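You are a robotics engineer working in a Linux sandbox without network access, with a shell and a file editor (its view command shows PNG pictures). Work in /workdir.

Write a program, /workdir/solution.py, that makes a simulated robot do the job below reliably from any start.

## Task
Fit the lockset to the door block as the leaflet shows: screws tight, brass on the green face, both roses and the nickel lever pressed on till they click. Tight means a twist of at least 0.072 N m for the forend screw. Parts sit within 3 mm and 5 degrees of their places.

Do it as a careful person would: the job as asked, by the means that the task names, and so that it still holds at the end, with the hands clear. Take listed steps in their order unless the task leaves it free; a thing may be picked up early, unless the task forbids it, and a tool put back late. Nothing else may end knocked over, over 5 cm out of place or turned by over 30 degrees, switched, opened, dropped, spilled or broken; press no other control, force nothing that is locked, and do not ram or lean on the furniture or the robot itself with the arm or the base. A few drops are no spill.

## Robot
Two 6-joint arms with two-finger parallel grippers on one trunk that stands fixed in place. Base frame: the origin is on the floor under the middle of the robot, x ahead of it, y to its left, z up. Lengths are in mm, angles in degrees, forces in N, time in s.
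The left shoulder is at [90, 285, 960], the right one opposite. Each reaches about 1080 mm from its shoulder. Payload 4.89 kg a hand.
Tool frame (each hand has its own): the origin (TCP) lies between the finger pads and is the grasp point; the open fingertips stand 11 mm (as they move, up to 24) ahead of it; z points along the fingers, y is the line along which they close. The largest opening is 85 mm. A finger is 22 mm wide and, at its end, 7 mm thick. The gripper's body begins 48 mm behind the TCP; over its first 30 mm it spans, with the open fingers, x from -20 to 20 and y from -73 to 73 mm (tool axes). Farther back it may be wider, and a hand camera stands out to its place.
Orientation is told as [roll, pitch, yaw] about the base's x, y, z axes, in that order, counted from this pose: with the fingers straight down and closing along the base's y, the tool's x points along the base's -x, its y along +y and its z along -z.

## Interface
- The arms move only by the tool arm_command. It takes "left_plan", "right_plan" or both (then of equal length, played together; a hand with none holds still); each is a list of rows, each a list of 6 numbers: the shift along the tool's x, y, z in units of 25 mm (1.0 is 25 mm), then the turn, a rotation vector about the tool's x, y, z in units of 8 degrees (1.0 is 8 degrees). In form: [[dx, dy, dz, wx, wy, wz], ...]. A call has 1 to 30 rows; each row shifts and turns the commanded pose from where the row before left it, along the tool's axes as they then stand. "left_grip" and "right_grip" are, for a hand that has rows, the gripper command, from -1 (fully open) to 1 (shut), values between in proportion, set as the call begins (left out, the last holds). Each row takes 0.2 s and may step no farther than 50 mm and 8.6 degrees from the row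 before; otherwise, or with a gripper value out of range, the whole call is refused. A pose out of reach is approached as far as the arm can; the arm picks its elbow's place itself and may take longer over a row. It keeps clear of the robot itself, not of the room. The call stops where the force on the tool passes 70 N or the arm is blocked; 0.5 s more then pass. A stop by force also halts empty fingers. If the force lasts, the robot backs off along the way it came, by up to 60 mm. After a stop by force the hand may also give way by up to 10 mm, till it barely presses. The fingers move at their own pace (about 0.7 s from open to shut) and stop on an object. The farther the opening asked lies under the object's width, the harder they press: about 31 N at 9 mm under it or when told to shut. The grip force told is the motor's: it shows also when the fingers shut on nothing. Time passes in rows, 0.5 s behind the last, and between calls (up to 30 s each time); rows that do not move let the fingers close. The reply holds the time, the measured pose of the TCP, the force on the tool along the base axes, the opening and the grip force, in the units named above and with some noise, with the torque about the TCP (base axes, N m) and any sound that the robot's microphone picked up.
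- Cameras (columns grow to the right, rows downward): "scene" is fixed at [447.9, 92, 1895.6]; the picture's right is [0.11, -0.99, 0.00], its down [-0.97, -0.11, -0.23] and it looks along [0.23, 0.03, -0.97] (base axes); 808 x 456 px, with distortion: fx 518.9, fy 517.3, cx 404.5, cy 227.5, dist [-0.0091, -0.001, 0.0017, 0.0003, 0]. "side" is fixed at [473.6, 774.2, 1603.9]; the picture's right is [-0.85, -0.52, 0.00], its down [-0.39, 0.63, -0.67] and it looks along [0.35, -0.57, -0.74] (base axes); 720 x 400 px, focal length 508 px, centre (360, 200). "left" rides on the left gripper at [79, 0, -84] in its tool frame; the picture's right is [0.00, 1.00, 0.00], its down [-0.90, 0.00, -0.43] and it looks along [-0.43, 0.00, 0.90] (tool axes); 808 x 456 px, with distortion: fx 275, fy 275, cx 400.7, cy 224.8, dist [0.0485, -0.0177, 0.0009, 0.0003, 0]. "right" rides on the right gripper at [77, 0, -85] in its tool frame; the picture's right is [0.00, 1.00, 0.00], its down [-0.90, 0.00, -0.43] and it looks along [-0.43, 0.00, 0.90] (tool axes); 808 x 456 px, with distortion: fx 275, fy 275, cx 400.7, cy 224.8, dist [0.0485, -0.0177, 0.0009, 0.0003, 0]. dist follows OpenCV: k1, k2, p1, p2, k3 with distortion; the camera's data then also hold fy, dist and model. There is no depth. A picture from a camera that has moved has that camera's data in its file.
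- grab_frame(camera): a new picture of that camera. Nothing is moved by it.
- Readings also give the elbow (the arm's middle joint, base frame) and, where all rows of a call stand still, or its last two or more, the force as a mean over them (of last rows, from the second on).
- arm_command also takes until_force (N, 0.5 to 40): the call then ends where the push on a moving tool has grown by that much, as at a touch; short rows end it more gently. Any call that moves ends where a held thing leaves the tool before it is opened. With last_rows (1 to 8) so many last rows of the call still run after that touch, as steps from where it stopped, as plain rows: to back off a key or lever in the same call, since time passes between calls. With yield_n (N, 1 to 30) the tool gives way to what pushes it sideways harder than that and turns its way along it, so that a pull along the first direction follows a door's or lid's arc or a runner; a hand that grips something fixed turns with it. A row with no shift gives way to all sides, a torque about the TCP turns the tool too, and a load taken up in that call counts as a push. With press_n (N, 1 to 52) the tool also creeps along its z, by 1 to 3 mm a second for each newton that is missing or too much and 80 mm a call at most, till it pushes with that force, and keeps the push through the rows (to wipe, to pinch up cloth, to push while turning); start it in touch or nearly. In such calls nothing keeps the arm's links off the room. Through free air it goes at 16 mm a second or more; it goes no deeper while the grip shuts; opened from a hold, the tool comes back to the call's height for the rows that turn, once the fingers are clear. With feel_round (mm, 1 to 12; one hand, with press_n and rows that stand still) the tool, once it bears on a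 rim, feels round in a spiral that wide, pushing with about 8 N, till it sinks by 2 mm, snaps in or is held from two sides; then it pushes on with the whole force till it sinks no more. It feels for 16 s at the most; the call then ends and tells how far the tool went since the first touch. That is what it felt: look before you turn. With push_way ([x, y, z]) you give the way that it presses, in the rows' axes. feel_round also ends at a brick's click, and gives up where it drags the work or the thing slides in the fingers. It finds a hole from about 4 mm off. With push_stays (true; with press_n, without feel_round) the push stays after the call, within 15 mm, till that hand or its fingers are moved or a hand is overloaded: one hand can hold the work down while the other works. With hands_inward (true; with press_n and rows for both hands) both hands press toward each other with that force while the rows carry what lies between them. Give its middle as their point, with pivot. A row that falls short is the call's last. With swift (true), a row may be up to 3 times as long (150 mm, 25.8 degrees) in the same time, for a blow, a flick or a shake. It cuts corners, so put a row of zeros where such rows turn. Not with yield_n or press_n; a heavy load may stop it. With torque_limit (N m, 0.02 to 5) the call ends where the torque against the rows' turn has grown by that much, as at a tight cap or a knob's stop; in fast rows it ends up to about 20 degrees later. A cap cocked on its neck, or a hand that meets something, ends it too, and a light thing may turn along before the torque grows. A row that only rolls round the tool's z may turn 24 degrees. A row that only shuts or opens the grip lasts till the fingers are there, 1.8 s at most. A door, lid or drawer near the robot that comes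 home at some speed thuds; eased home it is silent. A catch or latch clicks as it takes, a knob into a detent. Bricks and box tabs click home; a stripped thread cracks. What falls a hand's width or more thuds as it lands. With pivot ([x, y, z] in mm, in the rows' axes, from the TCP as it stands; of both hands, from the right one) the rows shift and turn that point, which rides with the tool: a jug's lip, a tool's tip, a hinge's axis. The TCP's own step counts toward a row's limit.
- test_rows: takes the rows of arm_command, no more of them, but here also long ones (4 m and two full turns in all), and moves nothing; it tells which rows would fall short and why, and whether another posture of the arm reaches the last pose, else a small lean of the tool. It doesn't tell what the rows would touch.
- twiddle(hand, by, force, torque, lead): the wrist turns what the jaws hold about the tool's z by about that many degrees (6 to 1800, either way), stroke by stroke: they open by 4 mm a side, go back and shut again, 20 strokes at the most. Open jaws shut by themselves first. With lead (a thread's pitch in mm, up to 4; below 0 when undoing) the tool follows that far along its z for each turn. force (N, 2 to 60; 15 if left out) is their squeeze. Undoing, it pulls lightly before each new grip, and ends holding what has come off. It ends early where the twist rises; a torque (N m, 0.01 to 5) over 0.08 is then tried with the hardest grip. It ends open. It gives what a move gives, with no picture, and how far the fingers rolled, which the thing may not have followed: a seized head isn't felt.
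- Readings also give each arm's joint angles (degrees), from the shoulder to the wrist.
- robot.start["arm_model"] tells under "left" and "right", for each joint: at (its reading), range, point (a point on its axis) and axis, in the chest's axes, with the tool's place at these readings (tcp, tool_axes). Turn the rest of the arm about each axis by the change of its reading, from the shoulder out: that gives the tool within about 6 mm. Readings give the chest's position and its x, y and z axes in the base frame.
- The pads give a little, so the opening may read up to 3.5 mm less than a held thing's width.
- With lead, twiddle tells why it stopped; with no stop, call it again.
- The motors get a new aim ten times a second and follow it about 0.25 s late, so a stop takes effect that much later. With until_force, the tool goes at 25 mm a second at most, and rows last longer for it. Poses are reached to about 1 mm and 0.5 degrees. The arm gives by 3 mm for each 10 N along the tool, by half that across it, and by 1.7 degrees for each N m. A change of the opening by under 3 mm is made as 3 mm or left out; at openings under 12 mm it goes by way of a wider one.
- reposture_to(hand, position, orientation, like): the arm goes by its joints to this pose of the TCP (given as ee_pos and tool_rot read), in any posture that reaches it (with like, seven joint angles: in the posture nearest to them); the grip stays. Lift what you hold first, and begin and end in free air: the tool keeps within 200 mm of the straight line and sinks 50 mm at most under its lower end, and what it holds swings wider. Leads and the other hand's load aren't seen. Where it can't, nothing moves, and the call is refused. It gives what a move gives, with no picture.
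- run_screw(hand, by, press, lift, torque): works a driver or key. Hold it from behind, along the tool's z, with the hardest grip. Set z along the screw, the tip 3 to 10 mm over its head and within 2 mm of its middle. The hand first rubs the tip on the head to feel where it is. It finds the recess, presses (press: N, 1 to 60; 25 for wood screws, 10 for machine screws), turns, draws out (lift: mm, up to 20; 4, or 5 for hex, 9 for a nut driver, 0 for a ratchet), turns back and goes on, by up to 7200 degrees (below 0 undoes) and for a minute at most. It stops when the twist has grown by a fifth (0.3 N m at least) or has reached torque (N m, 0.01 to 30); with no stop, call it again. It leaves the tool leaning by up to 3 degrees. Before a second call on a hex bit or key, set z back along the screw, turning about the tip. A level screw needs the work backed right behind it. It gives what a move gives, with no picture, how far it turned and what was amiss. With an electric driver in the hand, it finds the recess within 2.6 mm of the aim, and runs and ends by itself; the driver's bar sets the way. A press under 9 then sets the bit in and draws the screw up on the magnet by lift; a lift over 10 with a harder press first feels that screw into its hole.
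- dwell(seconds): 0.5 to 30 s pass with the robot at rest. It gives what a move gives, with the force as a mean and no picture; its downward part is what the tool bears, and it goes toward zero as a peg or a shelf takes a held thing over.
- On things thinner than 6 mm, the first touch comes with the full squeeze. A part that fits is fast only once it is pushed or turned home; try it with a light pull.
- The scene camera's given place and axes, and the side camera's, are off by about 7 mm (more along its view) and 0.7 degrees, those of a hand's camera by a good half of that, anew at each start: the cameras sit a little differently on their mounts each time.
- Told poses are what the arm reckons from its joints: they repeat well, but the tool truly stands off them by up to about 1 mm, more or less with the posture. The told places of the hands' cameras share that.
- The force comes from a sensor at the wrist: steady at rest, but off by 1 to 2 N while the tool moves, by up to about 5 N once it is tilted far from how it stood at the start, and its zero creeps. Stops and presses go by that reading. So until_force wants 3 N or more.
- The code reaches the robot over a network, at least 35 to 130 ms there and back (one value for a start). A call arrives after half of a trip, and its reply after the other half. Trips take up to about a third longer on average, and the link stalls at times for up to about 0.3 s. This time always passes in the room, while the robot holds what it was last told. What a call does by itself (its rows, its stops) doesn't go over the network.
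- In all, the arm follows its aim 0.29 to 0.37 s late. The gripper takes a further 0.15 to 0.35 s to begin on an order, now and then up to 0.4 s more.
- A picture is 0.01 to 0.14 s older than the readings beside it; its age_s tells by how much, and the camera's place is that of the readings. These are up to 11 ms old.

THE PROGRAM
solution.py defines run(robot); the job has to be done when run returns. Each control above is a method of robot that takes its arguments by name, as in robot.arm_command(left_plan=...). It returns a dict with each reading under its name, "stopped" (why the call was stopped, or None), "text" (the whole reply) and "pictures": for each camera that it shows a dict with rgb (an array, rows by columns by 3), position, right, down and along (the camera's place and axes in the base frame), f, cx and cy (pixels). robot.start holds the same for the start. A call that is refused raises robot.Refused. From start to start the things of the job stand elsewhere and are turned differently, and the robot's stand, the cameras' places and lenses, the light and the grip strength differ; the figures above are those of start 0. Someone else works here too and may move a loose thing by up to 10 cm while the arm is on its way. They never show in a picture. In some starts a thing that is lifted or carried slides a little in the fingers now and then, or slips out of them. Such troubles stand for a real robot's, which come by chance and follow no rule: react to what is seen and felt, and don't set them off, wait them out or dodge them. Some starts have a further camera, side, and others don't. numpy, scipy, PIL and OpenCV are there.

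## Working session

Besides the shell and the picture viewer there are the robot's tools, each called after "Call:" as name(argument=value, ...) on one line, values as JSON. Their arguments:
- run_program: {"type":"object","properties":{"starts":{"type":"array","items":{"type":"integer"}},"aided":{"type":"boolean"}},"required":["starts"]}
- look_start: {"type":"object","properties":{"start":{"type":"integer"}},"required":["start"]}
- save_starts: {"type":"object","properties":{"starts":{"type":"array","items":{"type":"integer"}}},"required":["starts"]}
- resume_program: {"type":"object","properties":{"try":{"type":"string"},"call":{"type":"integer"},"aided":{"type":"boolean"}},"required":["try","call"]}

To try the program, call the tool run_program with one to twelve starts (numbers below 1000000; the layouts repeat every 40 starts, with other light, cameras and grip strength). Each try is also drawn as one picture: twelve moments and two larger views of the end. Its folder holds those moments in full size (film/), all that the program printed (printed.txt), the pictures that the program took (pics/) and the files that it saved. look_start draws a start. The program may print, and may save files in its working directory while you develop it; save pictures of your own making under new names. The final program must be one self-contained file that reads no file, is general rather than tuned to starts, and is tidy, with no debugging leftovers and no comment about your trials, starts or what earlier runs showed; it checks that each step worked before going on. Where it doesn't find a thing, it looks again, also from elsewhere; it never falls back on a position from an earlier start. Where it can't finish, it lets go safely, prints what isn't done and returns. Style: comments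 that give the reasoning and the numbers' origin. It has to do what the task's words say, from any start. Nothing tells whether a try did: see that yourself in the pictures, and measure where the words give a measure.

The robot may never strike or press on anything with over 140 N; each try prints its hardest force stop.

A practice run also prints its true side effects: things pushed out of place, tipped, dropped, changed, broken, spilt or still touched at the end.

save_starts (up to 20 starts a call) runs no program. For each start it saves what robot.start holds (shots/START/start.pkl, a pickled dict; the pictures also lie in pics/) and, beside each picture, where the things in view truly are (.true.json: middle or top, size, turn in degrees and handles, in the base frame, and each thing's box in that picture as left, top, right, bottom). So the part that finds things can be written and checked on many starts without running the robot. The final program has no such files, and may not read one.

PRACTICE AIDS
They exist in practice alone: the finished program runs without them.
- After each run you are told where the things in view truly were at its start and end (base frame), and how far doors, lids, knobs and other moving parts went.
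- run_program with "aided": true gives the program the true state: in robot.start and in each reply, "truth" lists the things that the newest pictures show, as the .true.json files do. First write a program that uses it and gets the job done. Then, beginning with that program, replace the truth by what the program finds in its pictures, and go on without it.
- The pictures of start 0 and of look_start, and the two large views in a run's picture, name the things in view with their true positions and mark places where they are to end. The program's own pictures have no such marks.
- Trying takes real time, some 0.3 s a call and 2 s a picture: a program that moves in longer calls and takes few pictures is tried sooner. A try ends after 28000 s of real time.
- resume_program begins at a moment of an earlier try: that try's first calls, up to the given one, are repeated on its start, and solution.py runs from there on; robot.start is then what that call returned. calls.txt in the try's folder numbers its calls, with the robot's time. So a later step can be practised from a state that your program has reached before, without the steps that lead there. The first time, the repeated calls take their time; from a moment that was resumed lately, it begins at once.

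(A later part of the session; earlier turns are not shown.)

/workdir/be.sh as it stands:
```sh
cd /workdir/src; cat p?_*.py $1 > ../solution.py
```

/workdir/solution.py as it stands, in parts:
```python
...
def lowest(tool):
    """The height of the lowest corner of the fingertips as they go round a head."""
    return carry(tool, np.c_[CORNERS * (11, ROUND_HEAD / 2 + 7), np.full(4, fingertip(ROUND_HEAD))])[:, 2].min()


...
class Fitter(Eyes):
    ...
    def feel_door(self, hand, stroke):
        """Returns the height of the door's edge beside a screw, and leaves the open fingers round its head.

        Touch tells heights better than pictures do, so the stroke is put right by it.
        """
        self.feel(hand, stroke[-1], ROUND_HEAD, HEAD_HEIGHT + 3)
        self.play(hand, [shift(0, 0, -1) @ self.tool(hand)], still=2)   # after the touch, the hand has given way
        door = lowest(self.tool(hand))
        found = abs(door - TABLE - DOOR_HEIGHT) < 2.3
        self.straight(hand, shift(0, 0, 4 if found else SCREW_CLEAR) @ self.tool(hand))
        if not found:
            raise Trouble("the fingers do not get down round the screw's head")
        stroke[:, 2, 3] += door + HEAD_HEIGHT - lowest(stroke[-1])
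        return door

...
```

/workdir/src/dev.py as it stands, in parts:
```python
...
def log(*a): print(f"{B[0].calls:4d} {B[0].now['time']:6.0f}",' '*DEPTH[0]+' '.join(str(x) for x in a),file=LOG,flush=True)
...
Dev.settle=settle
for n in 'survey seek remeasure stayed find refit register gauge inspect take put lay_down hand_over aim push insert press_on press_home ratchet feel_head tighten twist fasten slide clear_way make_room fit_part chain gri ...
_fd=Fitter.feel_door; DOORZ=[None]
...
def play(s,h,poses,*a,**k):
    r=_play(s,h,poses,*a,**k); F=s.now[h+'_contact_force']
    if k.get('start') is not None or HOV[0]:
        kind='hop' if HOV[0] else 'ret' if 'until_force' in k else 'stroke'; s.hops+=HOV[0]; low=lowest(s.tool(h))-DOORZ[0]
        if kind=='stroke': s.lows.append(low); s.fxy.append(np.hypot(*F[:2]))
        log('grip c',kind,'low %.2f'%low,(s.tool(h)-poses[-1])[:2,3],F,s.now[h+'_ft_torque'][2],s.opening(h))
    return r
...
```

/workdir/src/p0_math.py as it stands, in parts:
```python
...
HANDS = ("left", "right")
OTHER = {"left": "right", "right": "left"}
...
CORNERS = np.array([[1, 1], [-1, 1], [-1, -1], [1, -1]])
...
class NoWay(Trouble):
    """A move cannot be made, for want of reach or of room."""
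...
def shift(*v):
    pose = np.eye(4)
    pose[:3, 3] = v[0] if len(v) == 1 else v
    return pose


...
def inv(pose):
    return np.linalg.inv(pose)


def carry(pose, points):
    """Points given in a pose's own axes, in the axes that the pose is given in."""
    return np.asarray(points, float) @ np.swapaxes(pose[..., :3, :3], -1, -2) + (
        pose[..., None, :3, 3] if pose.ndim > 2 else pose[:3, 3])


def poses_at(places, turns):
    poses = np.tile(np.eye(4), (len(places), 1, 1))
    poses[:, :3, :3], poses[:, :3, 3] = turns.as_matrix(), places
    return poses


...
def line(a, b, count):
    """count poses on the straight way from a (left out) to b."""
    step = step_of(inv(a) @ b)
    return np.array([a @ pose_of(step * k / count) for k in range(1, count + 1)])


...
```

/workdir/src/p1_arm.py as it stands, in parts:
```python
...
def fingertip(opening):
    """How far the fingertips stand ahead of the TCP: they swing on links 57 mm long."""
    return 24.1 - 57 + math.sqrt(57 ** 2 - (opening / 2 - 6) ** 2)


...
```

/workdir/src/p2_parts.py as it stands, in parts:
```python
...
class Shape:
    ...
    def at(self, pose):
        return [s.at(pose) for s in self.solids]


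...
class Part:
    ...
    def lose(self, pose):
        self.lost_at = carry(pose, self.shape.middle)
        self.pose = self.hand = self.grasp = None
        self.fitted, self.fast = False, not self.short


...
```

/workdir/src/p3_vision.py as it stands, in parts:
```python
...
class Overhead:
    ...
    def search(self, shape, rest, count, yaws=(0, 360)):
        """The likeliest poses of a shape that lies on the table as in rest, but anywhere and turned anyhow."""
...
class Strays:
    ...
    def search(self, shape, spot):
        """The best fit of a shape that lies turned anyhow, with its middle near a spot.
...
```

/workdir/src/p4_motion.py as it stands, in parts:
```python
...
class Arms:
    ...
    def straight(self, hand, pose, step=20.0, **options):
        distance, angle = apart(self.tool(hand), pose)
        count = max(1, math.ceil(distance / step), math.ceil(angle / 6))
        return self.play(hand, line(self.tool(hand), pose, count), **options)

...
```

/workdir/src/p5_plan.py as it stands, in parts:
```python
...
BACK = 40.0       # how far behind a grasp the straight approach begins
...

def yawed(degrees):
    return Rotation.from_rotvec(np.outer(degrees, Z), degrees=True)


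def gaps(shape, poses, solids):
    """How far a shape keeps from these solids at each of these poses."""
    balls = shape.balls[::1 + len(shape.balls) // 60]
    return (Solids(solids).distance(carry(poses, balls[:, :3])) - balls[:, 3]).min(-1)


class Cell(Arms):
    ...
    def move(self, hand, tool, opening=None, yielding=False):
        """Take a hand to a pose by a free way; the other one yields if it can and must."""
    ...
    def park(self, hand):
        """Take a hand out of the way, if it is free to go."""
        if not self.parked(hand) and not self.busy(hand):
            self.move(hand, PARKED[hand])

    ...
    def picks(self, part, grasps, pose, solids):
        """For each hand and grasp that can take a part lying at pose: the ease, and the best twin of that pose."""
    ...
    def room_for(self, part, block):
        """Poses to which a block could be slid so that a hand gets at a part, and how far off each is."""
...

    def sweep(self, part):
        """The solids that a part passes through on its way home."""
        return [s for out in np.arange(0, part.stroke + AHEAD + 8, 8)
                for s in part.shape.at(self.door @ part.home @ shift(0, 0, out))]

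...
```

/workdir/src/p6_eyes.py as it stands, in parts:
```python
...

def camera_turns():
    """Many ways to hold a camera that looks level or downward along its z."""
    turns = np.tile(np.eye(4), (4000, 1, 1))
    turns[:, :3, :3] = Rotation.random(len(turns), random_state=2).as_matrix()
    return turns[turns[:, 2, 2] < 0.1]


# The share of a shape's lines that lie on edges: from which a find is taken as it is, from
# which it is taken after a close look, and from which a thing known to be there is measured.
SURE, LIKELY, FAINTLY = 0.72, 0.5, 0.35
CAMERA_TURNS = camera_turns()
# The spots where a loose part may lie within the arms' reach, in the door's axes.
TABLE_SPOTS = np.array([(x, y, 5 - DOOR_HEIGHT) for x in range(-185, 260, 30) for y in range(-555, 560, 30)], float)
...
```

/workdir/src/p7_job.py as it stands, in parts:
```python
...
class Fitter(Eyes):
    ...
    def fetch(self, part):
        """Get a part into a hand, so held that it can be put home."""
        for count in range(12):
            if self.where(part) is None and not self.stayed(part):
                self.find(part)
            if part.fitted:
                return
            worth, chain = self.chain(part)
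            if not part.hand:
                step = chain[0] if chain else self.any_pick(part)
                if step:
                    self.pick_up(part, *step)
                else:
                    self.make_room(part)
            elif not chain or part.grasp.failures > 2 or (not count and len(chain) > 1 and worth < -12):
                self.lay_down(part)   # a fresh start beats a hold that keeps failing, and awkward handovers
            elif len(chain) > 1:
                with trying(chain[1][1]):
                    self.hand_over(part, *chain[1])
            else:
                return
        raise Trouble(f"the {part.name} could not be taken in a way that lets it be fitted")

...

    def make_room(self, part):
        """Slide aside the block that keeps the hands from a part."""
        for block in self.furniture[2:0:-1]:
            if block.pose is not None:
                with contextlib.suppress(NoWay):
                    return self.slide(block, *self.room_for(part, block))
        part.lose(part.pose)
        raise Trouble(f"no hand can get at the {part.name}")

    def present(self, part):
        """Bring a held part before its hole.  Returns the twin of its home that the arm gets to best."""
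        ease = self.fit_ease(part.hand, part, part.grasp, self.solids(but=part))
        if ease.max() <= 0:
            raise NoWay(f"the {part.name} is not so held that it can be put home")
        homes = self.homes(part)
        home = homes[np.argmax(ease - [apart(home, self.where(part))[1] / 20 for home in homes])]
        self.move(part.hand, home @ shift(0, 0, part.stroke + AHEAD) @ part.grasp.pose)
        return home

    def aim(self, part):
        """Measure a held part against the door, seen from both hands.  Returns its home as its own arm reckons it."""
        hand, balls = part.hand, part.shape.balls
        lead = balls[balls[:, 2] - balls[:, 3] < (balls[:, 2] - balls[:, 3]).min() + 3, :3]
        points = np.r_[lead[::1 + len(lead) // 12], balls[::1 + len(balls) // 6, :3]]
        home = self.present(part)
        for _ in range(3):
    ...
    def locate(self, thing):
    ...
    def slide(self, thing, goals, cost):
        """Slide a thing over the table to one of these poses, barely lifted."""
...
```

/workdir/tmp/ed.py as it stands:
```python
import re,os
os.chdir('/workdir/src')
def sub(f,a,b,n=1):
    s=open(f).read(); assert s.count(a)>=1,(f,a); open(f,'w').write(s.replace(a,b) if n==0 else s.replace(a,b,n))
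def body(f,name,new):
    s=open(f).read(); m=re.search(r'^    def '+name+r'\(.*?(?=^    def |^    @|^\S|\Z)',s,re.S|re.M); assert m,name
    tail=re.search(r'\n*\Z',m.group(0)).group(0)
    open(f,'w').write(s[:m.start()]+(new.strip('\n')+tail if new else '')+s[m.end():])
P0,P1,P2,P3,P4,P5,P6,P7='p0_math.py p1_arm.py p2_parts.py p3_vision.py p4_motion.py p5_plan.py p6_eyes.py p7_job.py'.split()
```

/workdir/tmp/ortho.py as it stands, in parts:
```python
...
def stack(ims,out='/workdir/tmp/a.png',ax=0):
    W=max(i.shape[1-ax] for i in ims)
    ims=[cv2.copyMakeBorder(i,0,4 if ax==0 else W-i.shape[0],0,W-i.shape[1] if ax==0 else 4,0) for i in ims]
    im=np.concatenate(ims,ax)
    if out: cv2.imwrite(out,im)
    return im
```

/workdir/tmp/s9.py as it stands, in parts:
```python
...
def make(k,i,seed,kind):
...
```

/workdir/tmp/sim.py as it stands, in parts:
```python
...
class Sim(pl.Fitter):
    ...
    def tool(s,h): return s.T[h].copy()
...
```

```bash
cd /workdir/tmp && cat > e16c.py <<'E'
from ed import *
sub(P5,'''    def sweep(self, part):
''','''    def drags(self, part):
        """The best way to draw a part under a fingertip to where it can be taken: hand, tool pose, and the shift."""
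        solids, things = self.solids(but=part), self.things(but=part)
        balls = np.c_[carry(part.pose, part.shape.balls[:, :3]), part.shape.balls[:, 3]]
        spread = np.linalg.norm(balls[:, :2] - carry(part.pose, part.shape.middle)[:2], axis=1)
        tops = balls[:, :3] + np.outer(balls[:, 3], Z)
        touches = poses_at(np.zeros((4000, 3)), Rotation.random(4000, random_state=1))
        touches = touches[touches[:, 2, 2] < -0.3]
        corners = carry(touches, np.c_[CORNERS * (11, 7), np.full(4, fingertip(0))])
        touches[:, :3, 3] = (tops[np.argmax(tops[:, 2] - spread / 4)]
                             - corners[np.arange(len(touches)), corners[:, :, 2].argmin(1)])
        down = np.stack([touches @ shift(0, 0, -BACK), shift(0, 0, 12) @ touches, touches], 1)
        eases = {hand: self.ease(hand, down, 0, solids) for hand in HANDS}
        least = min(gaps(part.shape, part.pose[None], things)[0] - 1.5, 6)
        for length in (50, 80, 110, 150):
            best = 0, None
            for way in yawed(np.arange(0, 360, 20)).apply(length * X):
                track = line(np.eye(4), shift(way), 6)
                if gaps(part.shape, track @ part.pose, things).min() < least:
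                    continue
                # It may lag behind the finger, and must be within a hand's reach even so.
                then = min(max((ease for ease, _ in self.picks(part, part.grasps, pose, solids).values()), default=0)
                           for pose in track[-2:] @ part.pose)
                for hand in HANDS if then > best[0] else ():
                    tools = touches[eases[hand] > 0]
                    ways = np.concatenate([track @ tools[:, None], shift(way) @ down[eases[hand] > 0, 1::-1]], 1)
                    ease = np.minimum(self.ease(hand, ways, 0, solids), eases[hand][eases[hand] > 0]) if len(tools) else []
                    if len(ease) and min(ease.max(), then) > best[0]:
                        best = min(ease.max(), then), (hand, tools[ease.argmax()], way)
            if best[1]:
                return best[1]
        raise NoWay(f"no hand can get at the {part.name}")

    def sweep(self, part):
''')
E
python e16c.py && cat > s10.py <<'E'
from s9 import *
for l in open('s9a.txt').readlines()+open('s9b.txt').readlines():
    if 'FAIL' in l:
        kind,k,i,seed=l.split()[:4]; b,p=make(int(k),int(i),int(seed),kind); t=time.time()
        try: h,T,w=b.drags(p); print(l.strip(),h,T[:3,2].round(2),w.round(),'%.0fs'%(time.time()-t))
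        except NoWay as e: print(l.strip(),e,'%.0fs'%(time.time()-t))
E
timeout 500 python s10.py
```

```text
m 1 5 2 FAIL [193.  15.] [ 963. -108.] left [ 0.43 -0.61 -0.67] [-25.  43.   0.] 1s
f 1 5 2 FAIL [182.   5.] [ 952. -118.] left [ 0.43 -0.61 -0.67] [-9. 49.  0.] 1s
f 7 1 1 FAIL [236.  26.] [1006.   56.] no hand can get at the far forend screw 0s
f 9 0 2 FAIL [163. 112.] [932. 193.] left [ 0.05 -0.4  -0.91] [ 9. 49.  0.] 0s
f 9 1 2 FAIL [117. -47.] [887.  33.] no hand can get at the far forend screw 0s
f 11 0 0 FAIL [-67. 109.] [652. 190.] no hand can get at the mortise lock 0s
f 11 4 2 FAIL [-29. -82.] [691.  -2.] left [ 0.04  0.27 -0.96] [ 75. -27.   0.] 0s
f 15 1 2 FAIL [124. -30.] [894. 351.] no hand can get at the far forend screw 0s
```

```bash
cd /workdir/tmp && cat > s11.py <<'E'
from s9 import *
for kind,k,i,seed in (('f',7,1,1),('f',9,1,2),('f',11,0,0),('f',15,1,2)):
    b,p=make(k,i,seed,kind); E=[]; e0=b.ease
    def ease(h,ways,op,sol,other=None):
        r=e0(h,ways,op,sol,other)
        if op==0: E.append((h,ways.shape[1],int((r>0).sum())))
        return r
    b.ease=ease
    try: b.drags(p)
    except NoWay: pass
    print(k,i,E[:2],len(E),[e for e in E[2:] if e[2]][:3],'gap %.1f'%gaps(p.shape,p.pose[None],b.things(but=p))[0],[(f.name[:4],carry(inv(b.door),f.pose[:3,3])[:2].round()) for f in b.furniture[1:3]])
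E
python s11.py
```

```text
7 1 [('left', 3, 31), ('right', 3, 0)] 3 [] gap 7.2 [('tool', array([ 181., -328.])), ('slot', array([ 92., 117.]))]
9 1 [('left', 3, 0), ('right', 3, 44)] 3 [] gap 2.1 [('tool', array([ 131., -353.])), ('slot', array([ 76., 237.]))]
11 0 [('left', 3, 557), ('right', 3, 171)] 2 [] gap 3.8 [('tool', array([ 111., -358.])), ('slot', array([ 91., 177.]))]
15 1 [('left', 3, 0), ('right', 3, 0)] 2 [] gap 5.7 [('tool', array([ 170., -215.])), ('slot', array([ 63., 122.]))]
```

```bash
cd /workdir/tmp && cat > e16d.py <<'E'
from ed import *
body(P5,'drags','''
    def drag_for(self, part):
        """The best way to draw a part under a fingertip to where it can be taken: hand, tool pose and shift."""
        solids, things = self.solids(but=part), self.things(but=part)
        tops = carry(part.pose, part.shape.balls[:, :3]) + np.outer(part.shape.balls[:, 3], Z)
        top = max(tops, key=lambda top: top[2] - np.linalg.norm(top - carry(part.pose, part.shape.middle)) / 4)
        touches = CAMERA_TURNS[CAMERA_TURNS[:, 2, 2] < -0.3]
        corners = carry(touches, np.c_[CORNERS * (11, 7), np.full(4, fingertip(0))])
        touches[:, :3, 3] = top - corners[np.arange(len(touches)), corners[:, :, 2].argmin(1)]
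        downs = np.stack([touches @ shift(0, 0, -BACK), shift(0, 0, 12) @ touches, touches], 1)
        downs = {hand: downs[self.ease(hand, downs, 0, solids) > 0] for hand in HANDS}
        least = min(gaps(part.shape, part.pose[None], things)[0] - 3, 6)
        grasps = part.grasps + part.nips[::1 + len(part.nips) // 60]
        for length in (50, 80, 110, 150):
            best = 0, None
            for way, hand in itertools.product(yawed(np.arange(0, 360, 15)).apply(length * X), HANDS):
                track, down = line(np.eye(4), shift(way), 6), downs[hand]
                if len(down) and gaps(part.shape, track @ part.pose, things).min() > least:
                    ease = self.ease(hand, np.concatenate([down, track @ down[:, -1:], shift(way) @ down[:, ::-1]], 1),
                                     0, solids)
                    worth = ease.max()
                    for pose in track[-2:] @ part.pose:   # it may lag behind the finger
                        picks = self.picks(part, grasps, pose, solids) if worth > best[0] else {}
                        worth = min(worth, max((pick[0] for pick in picks.values()), default=0))
                    if worth > best[0]:
                        best = worth, (hand, down[ease.argmax(), -1], way)
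            if best[1]:
                return best[1]
        raise NoWay(f"no hand can get at the {part.name}")
''')
E
python e16d.py && sed -i 's/b.drags/b.drag_for/' s10.py s11.py && timeout 500 python s10.py
```

```text
m 1 5 2 FAIL [193.  15.] [ 963. -108.] left [ 0.45 -0.62 -0.65] [-35.  35.   0.] 1s
f 1 5 2 FAIL [182.   5.] [ 952. -118.] left [ 0.45 -0.62 -0.65] [ 0. 50.  0.] 0s
f 7 1 1 FAIL [236.  26.] [1006.   56.] left [ 0.45 -0.54 -0.72] [-48.  13.   0.] 0s
f 9 0 2 FAIL [163. 112.] [932. 193.] no hand can get at the mortise lock 0s
f 9 1 2 FAIL [117. -47.] [887.  33.] right [ 0.53  0.53 -0.67] [ 13. -48.   0.] 1s
f 11 0 0 FAIL [-67. 109.] [652. 190.] no hand can get at the mortise lock 0s
f 11 4 2 FAIL [-29. -82.] [691.  -2.] left [-0.09  0.11 -0.99] [ 48. -13.   0.] 1s
f 15 1 2 FAIL [124. -30.] [894. 351.] no hand can get at the far forend screw 0s
```

```bash
cd /workdir/tmp && cat > e16e.py <<'E'
from ed import *
sub(P5,'''        tops = carry(part.pose, part.shape.balls[:, :3]) + np.outer(part.shape.balls[:, 3], Z)
        top = max(tops, key=lambda top: top[2] - np.linalg.norm(top - carry(part.pose, part.shape.middle)) / 4)
        touches = CAMERA_TURNS[CAMERA_TURNS[:, 2, 2] < -0.3]
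        corners = carry(touches, np.c_[CORNERS * (11, 7), np.full(4, fingertip(0))])
        touches[:, :3, 3] = top - corners[np.arange(len(touches)), corners[:, :, 2].argmin(1)]
''','''        balls = max(part.shape.at(part.pose), key=lambda solid: solid.size.prod()).balls()
        tops = (balls[:, :3] + np.outer(balls[:, 3], Z))[balls[:, 2] > balls[:, 2].max() - 4]
        touches = DOWNWARD_TURNS[DOWNWARD_TURNS[:, 2, 2] < -0.3]
        corners = carry(touches, np.c_[CORNERS * (11, 7), np.full(4, fingertip(0))])
        touches[:, :3, 3] = ((self.rng.choice(tops, len(touches)) + tops.mean(0)) / 2
                             - corners[np.arange(len(touches)), corners[:, :, 2].argmin(1)])
''')
sub(P6,'''def camera_turns():
    """Many ways to hold a camera that looks level or downward along its z."""
    turns = np.tile(np.eye(4), (4000, 1, 1))
    turns[:, :3, :3] = Rotation.random(len(turns), random_state=2).as_matrix()
    return turns[turns[:, 2, 2] < 0.1]


''','')
sub(P6,'CAMERA_TURNS = camera_turns()\n','')
sub(P6,'CAMERA_TURNS','DOWNWARD_TURNS',0)
sub(P5,'''

def yawed(''','''# Many ways to turn a camera or a tool so that its z points level or downward.
DOWNWARD_TURNS = np.array([pose for pose in poses_at(np.zeros((4000, 3)), Rotation.random(4000, random_state=2))
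                           if pose[2, 2] < 0.1])


def yawed(''')
body(P7,'make_room','''
    def make_room(self, part):
        """Slide aside the block that keeps the hands from a part, or else draw the part itself out."""
        for block in self.furniture[2:0:-1]:
            if block.pose is not None:
                with contextlib.suppress(NoWay):
                    return self.slide(block, *self.room_for(part, block))
        try:
            self.drag(part, *self.drag_for(part))
        except NoWay:
            part.lose(part.pose)
            raise

    def drag(self, part, hand, touch, way):
        """Press lightly on a part with the shut fingertips, and draw it over the table."""
        self.park(OTHER[hand])
        self.move(hand, touch @ shift(0, 0, -BACK), 0)
        if not self.straight(hand, shift(0, 0, 12) @ touch, 5, until_force=6) and self.straight(
                hand, shift(0, 0, -9) @ touch, 2, until_force=4):
            self.straight(hand, shift(way) @ self.tool(hand), 4, press_n=6, push_way=(-touch[2, :3]).tolist())
            part.pose = shift(way) @ part.pose
        self.straight(hand, shift(0, 0, 14) @ self.tool(hand))
        self.straight(hand, self.tool(hand) @ shift(0, 0, -BACK / 2))
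        self.locate(part)
''')
E
python e16e.py && timeout 500 python s10.py; cd ..; sed -n '/^EASY/,/^def yawed/p' src/p5_plan.py; cat res.sh; ls runs/092_start201/state*; tail -1 runs/091_start201/calls.txt
```

```text
m 1 5 2 FAIL [193.  15.] [ 963. -108.] left [ 0.53 -0.46 -0.72] [-13.  48.   0.] 0s
f 1 5 2 FAIL [182.   5.] [ 952. -118.] left [ 0.45 -0.62 -0.65] [ 0. 50.  0.] 1s
f 7 1 1 FAIL [236.  26.] [1006.   56.] left [ 0.39 -0.43 -0.82] [-48.  13.   0.] 0s
f 9 0 2 FAIL [163. 112.] [932. 193.] no hand can get at the mortise lock 0s
f 9 1 2 FAIL [117. -47.] [887.  33.] right [ 0.53  0.53 -0.67] [ 13. -48.   0.] 0s
f 11 0 0 FAIL [-67. 109.] [652. 190.] no hand can get at the mortise lock 0s
f 11 4 2 FAIL [-29. -82.] [691.  -2.] left [-0.07  0.4  -0.91] [ 48. -13.   0.] 1s
f 15 1 2 FAIL [124. -30.] [894. 351.] no hand can get at the far forend screw 0s
EASY = 22.0       # more ease than this is no better
NO_WAY = -99.0
BACK = 40.0       # how far behind a grasp the straight approach begins
AHEAD = 10.0      # how far before its stroke a part is brought to the door
OVER_TABLE = box((-130, 180), (-560, 560), (-DOOR_HEIGHT, 170))   # in the door's axes
PARKED = {hand: frame((430, side * 520, 1090), -Z, -X) for hand, side in zip(HANDS, (1, -1))}
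# Many ways to turn a camera or a tool so that its z points level or downward.
DOWNWARD_TURNS = np.array([pose for pose in poses_at(np.zeros((4000, 3)), Rotation.random(4000, random_state=2))
                           if pose[2, 2] < 0.1])


def yawed(degrees):
#!/bin/sh
# res.sh RUN CALL : build solution.py that resumes at that state
cd /workdir; sh be.sh dev.py
python - "$1" "$2" <<'P'
import sys,glob
b=open(glob.glob(f'/workdir/runs/{sys.argv[1]}*/state{sys.argv[2]}.pkl')[0],'rb').read()
s=open('/workdir/solution.py').read().replace('STATE=None; CALL0=0',f'STATE={b!r}; CALL0={sys.argv[2]}')
open('/workdir/solution.py','w').write(s)
P
runs/092_start201/state372.pkl
runs/092_start201/state50.pkl
runs/092_start201/state656.pkl
runs/092_start201/state679.pkl
runs/092_start201/state705.pkl
runs/092_start201/state729.pkl
runs/092_start201/state73.pkl
runs/092_start201/state779.pkl
runs/092_start201/state838.pkl
841 1962.0 s arm_command
```

```bash
cd /workdir && sed -i "s/clear_way make_room fit_part/clear_way make_room drag fit_part/" src/dev.py && sh res.sh 092_start201 705 && python tmp/lint.py | head -5
```

```text
unused top run
unused top run
unused attr fz
unused local clearance {'fingers'}
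unused local call {'e'}
```

Call:
resume_program(try="091_start201", call=841, aided=true)

```text
start 201: the program ran to its end; ended at 2317 s after 155 calls; force stops 0; side effects: none; picture: runs/093_start201/film.png
truly, at the start (base frame, mm): mortise lock middle [855.0, 77.0, 780.0], turned -82.0 degrees; brass lever middle [650.0, 178.0, 729.0], turned 5.0 degrees; thumbturn cylinder middle [753.0, -203.0, 757.0], turned -39.0 degrees; forend screw middle [789.0, -388.0, 723.0], turned -135.0 degrees; forend screw middle [729.0, -18.0, 723.0], turned -159.0 degrees; brass rose middle [929.0, -69.0, 725.0], turned 1.0 degrees; nickel rose middle [589.0, -145.0, 725.0], turned -114.0 degrees; nickel lever middle [690.0, -525.0, 729.0], turned -116.0 degrees; drilled block middle [680.0, -300.0, 729.0], turned -90.0 degrees; slotted block middle [855.0, 77.0, 742.0], turned -82.0 degrees
truly, at the end (base frame, mm): mortise lock middle [770.0, -120.0, 869.0], turned -90.0 degrees; brass lever middle [800.0, -103.0, 797.0], turned -90.0 degrees; thumbturn cylinder middle [743.0, -133.0, 842.0], turned -90.0 degrees; forend screw middle [702.0, -120.0, 892.0], turned -151.0 degrees; brass rose middle [800.0, -93.0, 843.0], turned -180.0 degrees; nickel rose middle [800.0, -147.0, 843.0], turned -180.0 degrees; nickel lever middle [800.0, -181.0, 797.0], turned -123.0 degrees
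truly, parts that move: way bar (green end pushed in: it drives in; red: o slides from -5 (shut) to 5 (open) mm: 5 at the start, 5 to 5 on the way, 5 at the end; electric cross screwdriver shaft turns from 0 (shut) to 360 (open) degrees: -0 at the start, -0 to -0 on the way, -0 at the end
LEFT [] time 2316.7 calls 859 pics 30 cpu 23
OFF [] grip 30.2 MB 192
```

```bash
cd /workdir; W=190 ./lg 093_start201 700 765 | head -50
```

```text
 707 1962 > fit_part brass rose
 707 1962 chain 12.1 l
 707 1962 > take brass rose left G(w52 z[-0.57, 0.0, -0.82] f1) [928.6 -70.3 720.3]
 710 1972 refit brass rose c0 [pic0l] Fit([943. -120. 720.] 0.91 n101) E[-1. -1. -0.]
 710 1972 chain -inf 
 710 1972 > make_room brass rose
 710 1972 > slide slotted block [] []
 710 1972 ! slide the slotted block cannot be slid
 710 1972 > slide tool block [] []
 710 1972 ! slide the tool block cannot be slid
 710 1972 > drag brass rose left [939.8 -103.5 751.5] [25. 43.3 0. ]
 715 1988 * l [939.8 -103.3 750.1] F [0.8, -0.5, -0.1] T 0.0 op 0.0 TOUCH
 716 1992 * l [963.9 -61.1 750. ] F [-2.3, -3.0, 5.9] T 0.06 op 0.0 
 721 2004 refit brass rose c1 [pic1l] Fit([967.1 -78.9 720. ] 0.96 n96) E[-0.9 -1.9 0. ]
 721 2004 chain 10.4 l
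 721 2004 > take brass rose left G(w52 z[-0.77, 0.0, -0.64] f1) [967.1 -78.9 720. ]
 724 2008 refit brass rose c2 [pic2l] Fit([967. -79.2 720. ] 0.82 n100) E[-1. -2.2 -0. ]
 728 2015 chain 20.8 l
 728 2015 > insert brass rose
 733 2029 gauge c5 [pic3r pic4l] 0.83 n205 step [1.2 0.6 0.4 -0.5 -0.2 -1.9] rel [-0.4 -0.1 21.8 -0.1 0.4 -2.2] E[-1.1 -1.6 0.1]
 737 2039 * l [792.8 -73.3 847.2] F [-0.4, 1.3, -3.3] T 0.04 op 51.8 TOUCH
 737 2039 push brass rose [799. -99.7 844.5] 8 = 1.6
 738 2041 push brass rose [799. -99.7 844.5] 24.0 = -0.8
 740 2044 > press_on brass rose left 36.0
 743 2055 * l [798.5 -61.4 845. ] F [-0.3, 2.0, -2.2] T 0.04 op 22.0 TOUCH
 744 2058 * l [799.6 -63. 845.9] F [-4.6, 37.9, -1.1] T -0.17 op 14.8 heard: snap
 750 2071 inspect c8 0.1 0.43 n170 E[-0.3 -1.3 0.4] [[800.0, -93.0, 843.0]]
 750 2071 > fit_part brass lever
 752 2077 refit slotted block c9 [pic7l] Fit([854.9 76.1 719.1] 0.94 n166) E[0. -1.4 -0.9]
 752 2077 > slide slotted block arr arr
 752 2077 > take slotted block left G(w60 z[0.0, 0.0, -1.0] f1) [854.9 76.1 719.1]
 755 2085 refit slotted block c10 [pic8l] Fit([856.1 75.8 719.4] 0.95 n150) E[1.1 -1.5 -0.6]
 760 2094 > put slotted block [881.8 101.3 719.5]
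 761 2095 * l [827.9 92.3 761.2] F [-0.3, -0.6, 0.4] T 0.0 op 60.1 TOUCH
 765 2102 refit slotted block c11 [pic9l] Fit([881.2 101.3 719.8] 0.97 n106) E[-0.7 -1.2 -0.2]
 765 2102 chain 10.2 lr
 765 2102 > take brass lever left G(w19 z[0.0, 1.0, 0.0] f0) [604.2 188.3 729.6]
```

```bash
cd /workdir && cat > tmp/g2.py <<'E'
import re,glob,collections,numpy as np
R=collections.defaultdict(list)
for f in sorted(glob.glob('/workdir/runs/0[789][0-9]_*/log.txt')):
    cur=None
    for l in open(f):
        m=re.search(r'> fit_part (.*)',l)
        if m: cur=m[1]
        g=re.search(r'inspect (c\d+) (\S+) ([\d.]+) n(\d+)',l)
        if g: R[cur].append((float(g[3]),g[2],f.split('/')[-2],g[1]))
for k,v in R.items():
    v.sort(); print(k,len(v),np.percentile([x[0] for x in v],[5,50,95]).round(2),v[:4])
E
python tmp/g2.py; grep -n "def fit(" -A3 src/dev.py | head -5
```

```text
mortise lock 107 [0.71 0.77 0.82] [(0.31, 'None', '085_start146', 'c5'), (0.69, '0.5', '090_start176', 'c20'), (0.7, '-0.3', '084_start130', 'c8'), (0.7, '0.1', '089_start164', 'c9')]
nickel rose 112 [0.36 0.69 0.77] [(0.29, '0.6', '090_start178', 'c39'), (0.3, '0.6', '089_start164', 'c35'), (0.33, '0.4', '089_start167', 'c42'), (0.34, '0.3', '090_start179', 'c36')]
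thumbturn cylinder 216 [0.56 0.63 0.71] [(0.23, 'None', '078_start102', 'c54'), (0.28, 'None', '089_start160', 'c43'), (0.36, 'None', '079_start115', 'c47'), (0.55, '0.0', '078_start110', 'c41')]
brass rose 113 [0.4  0.87 0.91] [(0.35, '0.1', '088_start154', 'c58'), (0.35, '0.3', '088_start150', 'c49'), (0.37, '0.1', '088_start153', 'c51'), (0.37, '0.3', '090_start178', 'c56')]
brass lever 109 [0.69 0.8  0.87] [(0.62, '-1.0', '081_start106', 'c56'), (0.65, '0.1', '084_start135', 'c70'), (0.65, '0.3', '088_start151', 'c77'), (0.68, '-1.0', '090_start176', 'c86')]
nickel lever 119 [0.48 0.66 0.75] [(0.2, 'None', '079_start104', 'c87'), (0.23, 'None', '085_start141', 'c108'), (0.26, 'None', '085_start141', 'c105'), (0.27, 'None', '079_start104', 'c80')]
19:def fit(shape,pose,pictures,spread,others=(),axes=None):
20-    f=_fit(shape,pose,pictures,spread,others,axes); FITS.append((f,pose,shape,pictures,spread,list(others),axes)); del FITS[:-2]; return f
21-class Dev(Fitter):
22-    calls=0; npic=0
```

```bash
cd /workdir && cat > tmp/g3.py <<'E'
import re,glob,collections,numpy as np,math
tip=24.1-57+math.sqrt(57**2-1)
D=[];seq=collections.defaultdict(list)
for f in sorted(glob.glob('/workdir/runs/0[89][0-9]_*/log.txt')):
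    z=None;scr=None
    for l in open(f):
        m=re.search(r'> tighten (\w+)',l)
        if m: scr=m[1]
        m=re.search(r'\* [lr] \[(.*?)\] F \[(.*?)\] T \S+ op (1[34]\.\d) TOUCH',l)
        if m: z=float(m[1].split()[2]); F=float(m[2].split(',')[2])
        g=re.search(r'ratchet .* lean ([\d.]+) door ([\d.]+)',l)
        if g and z and float(g[1])<0.1: D.append((z-tip-float(g[2]),F)); seq[f,scr].append((z-tip,float(g[2]))); z=None
D=np.array(D); print(len(D),np.percentile(D[:,0],[0,1,5,25,50,75,95,99,100]).round(2)); print(np.histogram(D[:,0],np.arange(-.4,1.5,.15)))
s=np.array([np.ptp(np.array(v),0) for v in seq.values() if len(v)>2]); print('range per screw: touch, pushed',np.percentile(s,[50,90,100],axis=0).round(2))
for lo,hi in ((-9,0.5),(0.5,1.5),(1.5,2.5),(2.5,9)): k=(D[:,1]>=lo)&(D[:,1]<hi); print(lo,hi,k.sum(),np.percentile(D[k,0],[5,50,95,100]).round(2))
E
python tmp/g3.py
```

```text
Traceback (most recent call last):
  File "/workdir/tmp/g3.py", line 13, in <module>
    D=np.array(D); print(len(D),np.percentile(D[:,0],[0,1,5,25,50,75,95,99,100]).round(2)); print(np.histogram(D[:,0],np.arange(-.4,1.5,.15)))
                                              ~^^^^^
IndexError: too many indices for array: array is 1-dimensional, but 2 were indexed
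```

```bash
cd /workdir && grep -m3 "ratchet" runs/090_start178/log.txt | cut -c1-200; grep -m2 "op 1[34].* TOUCH" runs/090_start178/log.txt | cut -c1-200;  grep -m2 "op 1[34]\.[0-9]" runs/090_start178/log.txt | cut -c1-200; cat lg
```

```text
 266    591   ratchet 0.5 38 0.09 = True n 35 hops 18 lean 0.0 door 899.99 low 0.27..0.72 fxy 1.0 g 30.8 [71.0]
 364    794   ratchet 0.5 16 0.18 = False n 16 hops 22 lean 0.0 door 900.12 low 0.17..0.47 fxy 0.9 g 30.9 [58.0]
 381    822   ratchet 0.5 3 0.09 = True n 1 hops 5 lean 0.0 door 900.19 low 0.33..0.33 fxy 0.1 g 30.8 [57.0]
 103    258    * l [861.8 170.  924.1] F [0.1, 0.5, 1.0] T 0.02 op 13.9 stopped in row 11 (left hand): TOUCH
 273    605    * l [861.2 171.5 924.4] F [0.5, 0.2, 1.0] T 0.0 op 13.9 stopped in row 11 (left hand): TOUCH
 103    258    * l [861.8 170.  924.1] F [0.1, 0.5, 1.0] T 0.02 op 13.9 stopped in row 11 (left hand): TOUCH
 273    605    * l [861.2 171.5 924.4] F [0.5, 0.2, 1.0] T 0.0 op 13.9 stopped in row 11 (left hand): TOUCH
#!/bin/sh
# lg RUN_startK [from] [to] : log without the routine lines
awk -v a=${2:-0} -v b=${3:-99999} '$1>=a && $1<=b' /workdir/runs/$1/log.txt | grep -v -E ' (cand|settle|reg |grip |> clear_way|> aim|> fasten|> inspect|> press_home)' | sed -E 's/ +/ /g; s/stopped in row [0-9]+ \((left|right) hand\): //; s/forend //; s/\[ /[/g' | cut -c1-${W:-170}
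```

```bash
cd /workdir && sed -i 's/op (1\[34\]\\.\\d) TOUCH/op (1[34]\\.\\d) .*TOUCH/' tmp/g3.py && python tmp/g3.py
```

```text
357 [-0.   -0.   -0.    0.02  0.06  0.11  0.18  0.23  6.35]
(array([  0,   0, 175, 173,   7,   1,   0,   0,   0,   0,   0,   0]), array([-0.4 , -0.25, -0.1 ,  0.05,  0.2 ,  0.35,  0.5 ,  0.65,  0.8 ,
        0.95,  1.1 ,  1.25,  1.4 ]))
range per screw: touch, pushed [[0.2  0.18]
 [0.3  0.3 ]
 [6.1  0.58]]
-9 0.5 58 [-0.    0.07  0.2   6.35]
0.5 1.5 220 [-0.    0.04  0.17  0.28]
1.5 2.5 73 [-0.    0.06  0.17  0.21]
2.5 9 6 [0.02 0.09 0.19 0.22]
```

```bash
cd /workdir/tmp && cat > e16f.py <<'E'
from ed import *
sub(P7,'''        self.play(hand, [shift(0, 0, -1) @ self.tool(hand)], still=2)   # after the touch, the hand has given way
        door = lowest(self.tool(hand))
''','''        door = lowest(self.tool(hand)) - 0.06   # the hand gives way by about so much after a touch
''')
E
python e16f.py; cd ..; sh be.sh e_0.py; python tmp/lint.py; awk 'length>120' solution.py | head; sh be.sh dev.py
```

```text
unused top run
unused local clearance {'fingers'}
0 2592 ', ".join(left) + "." if left else "The lockset is fitted.")\n'
```

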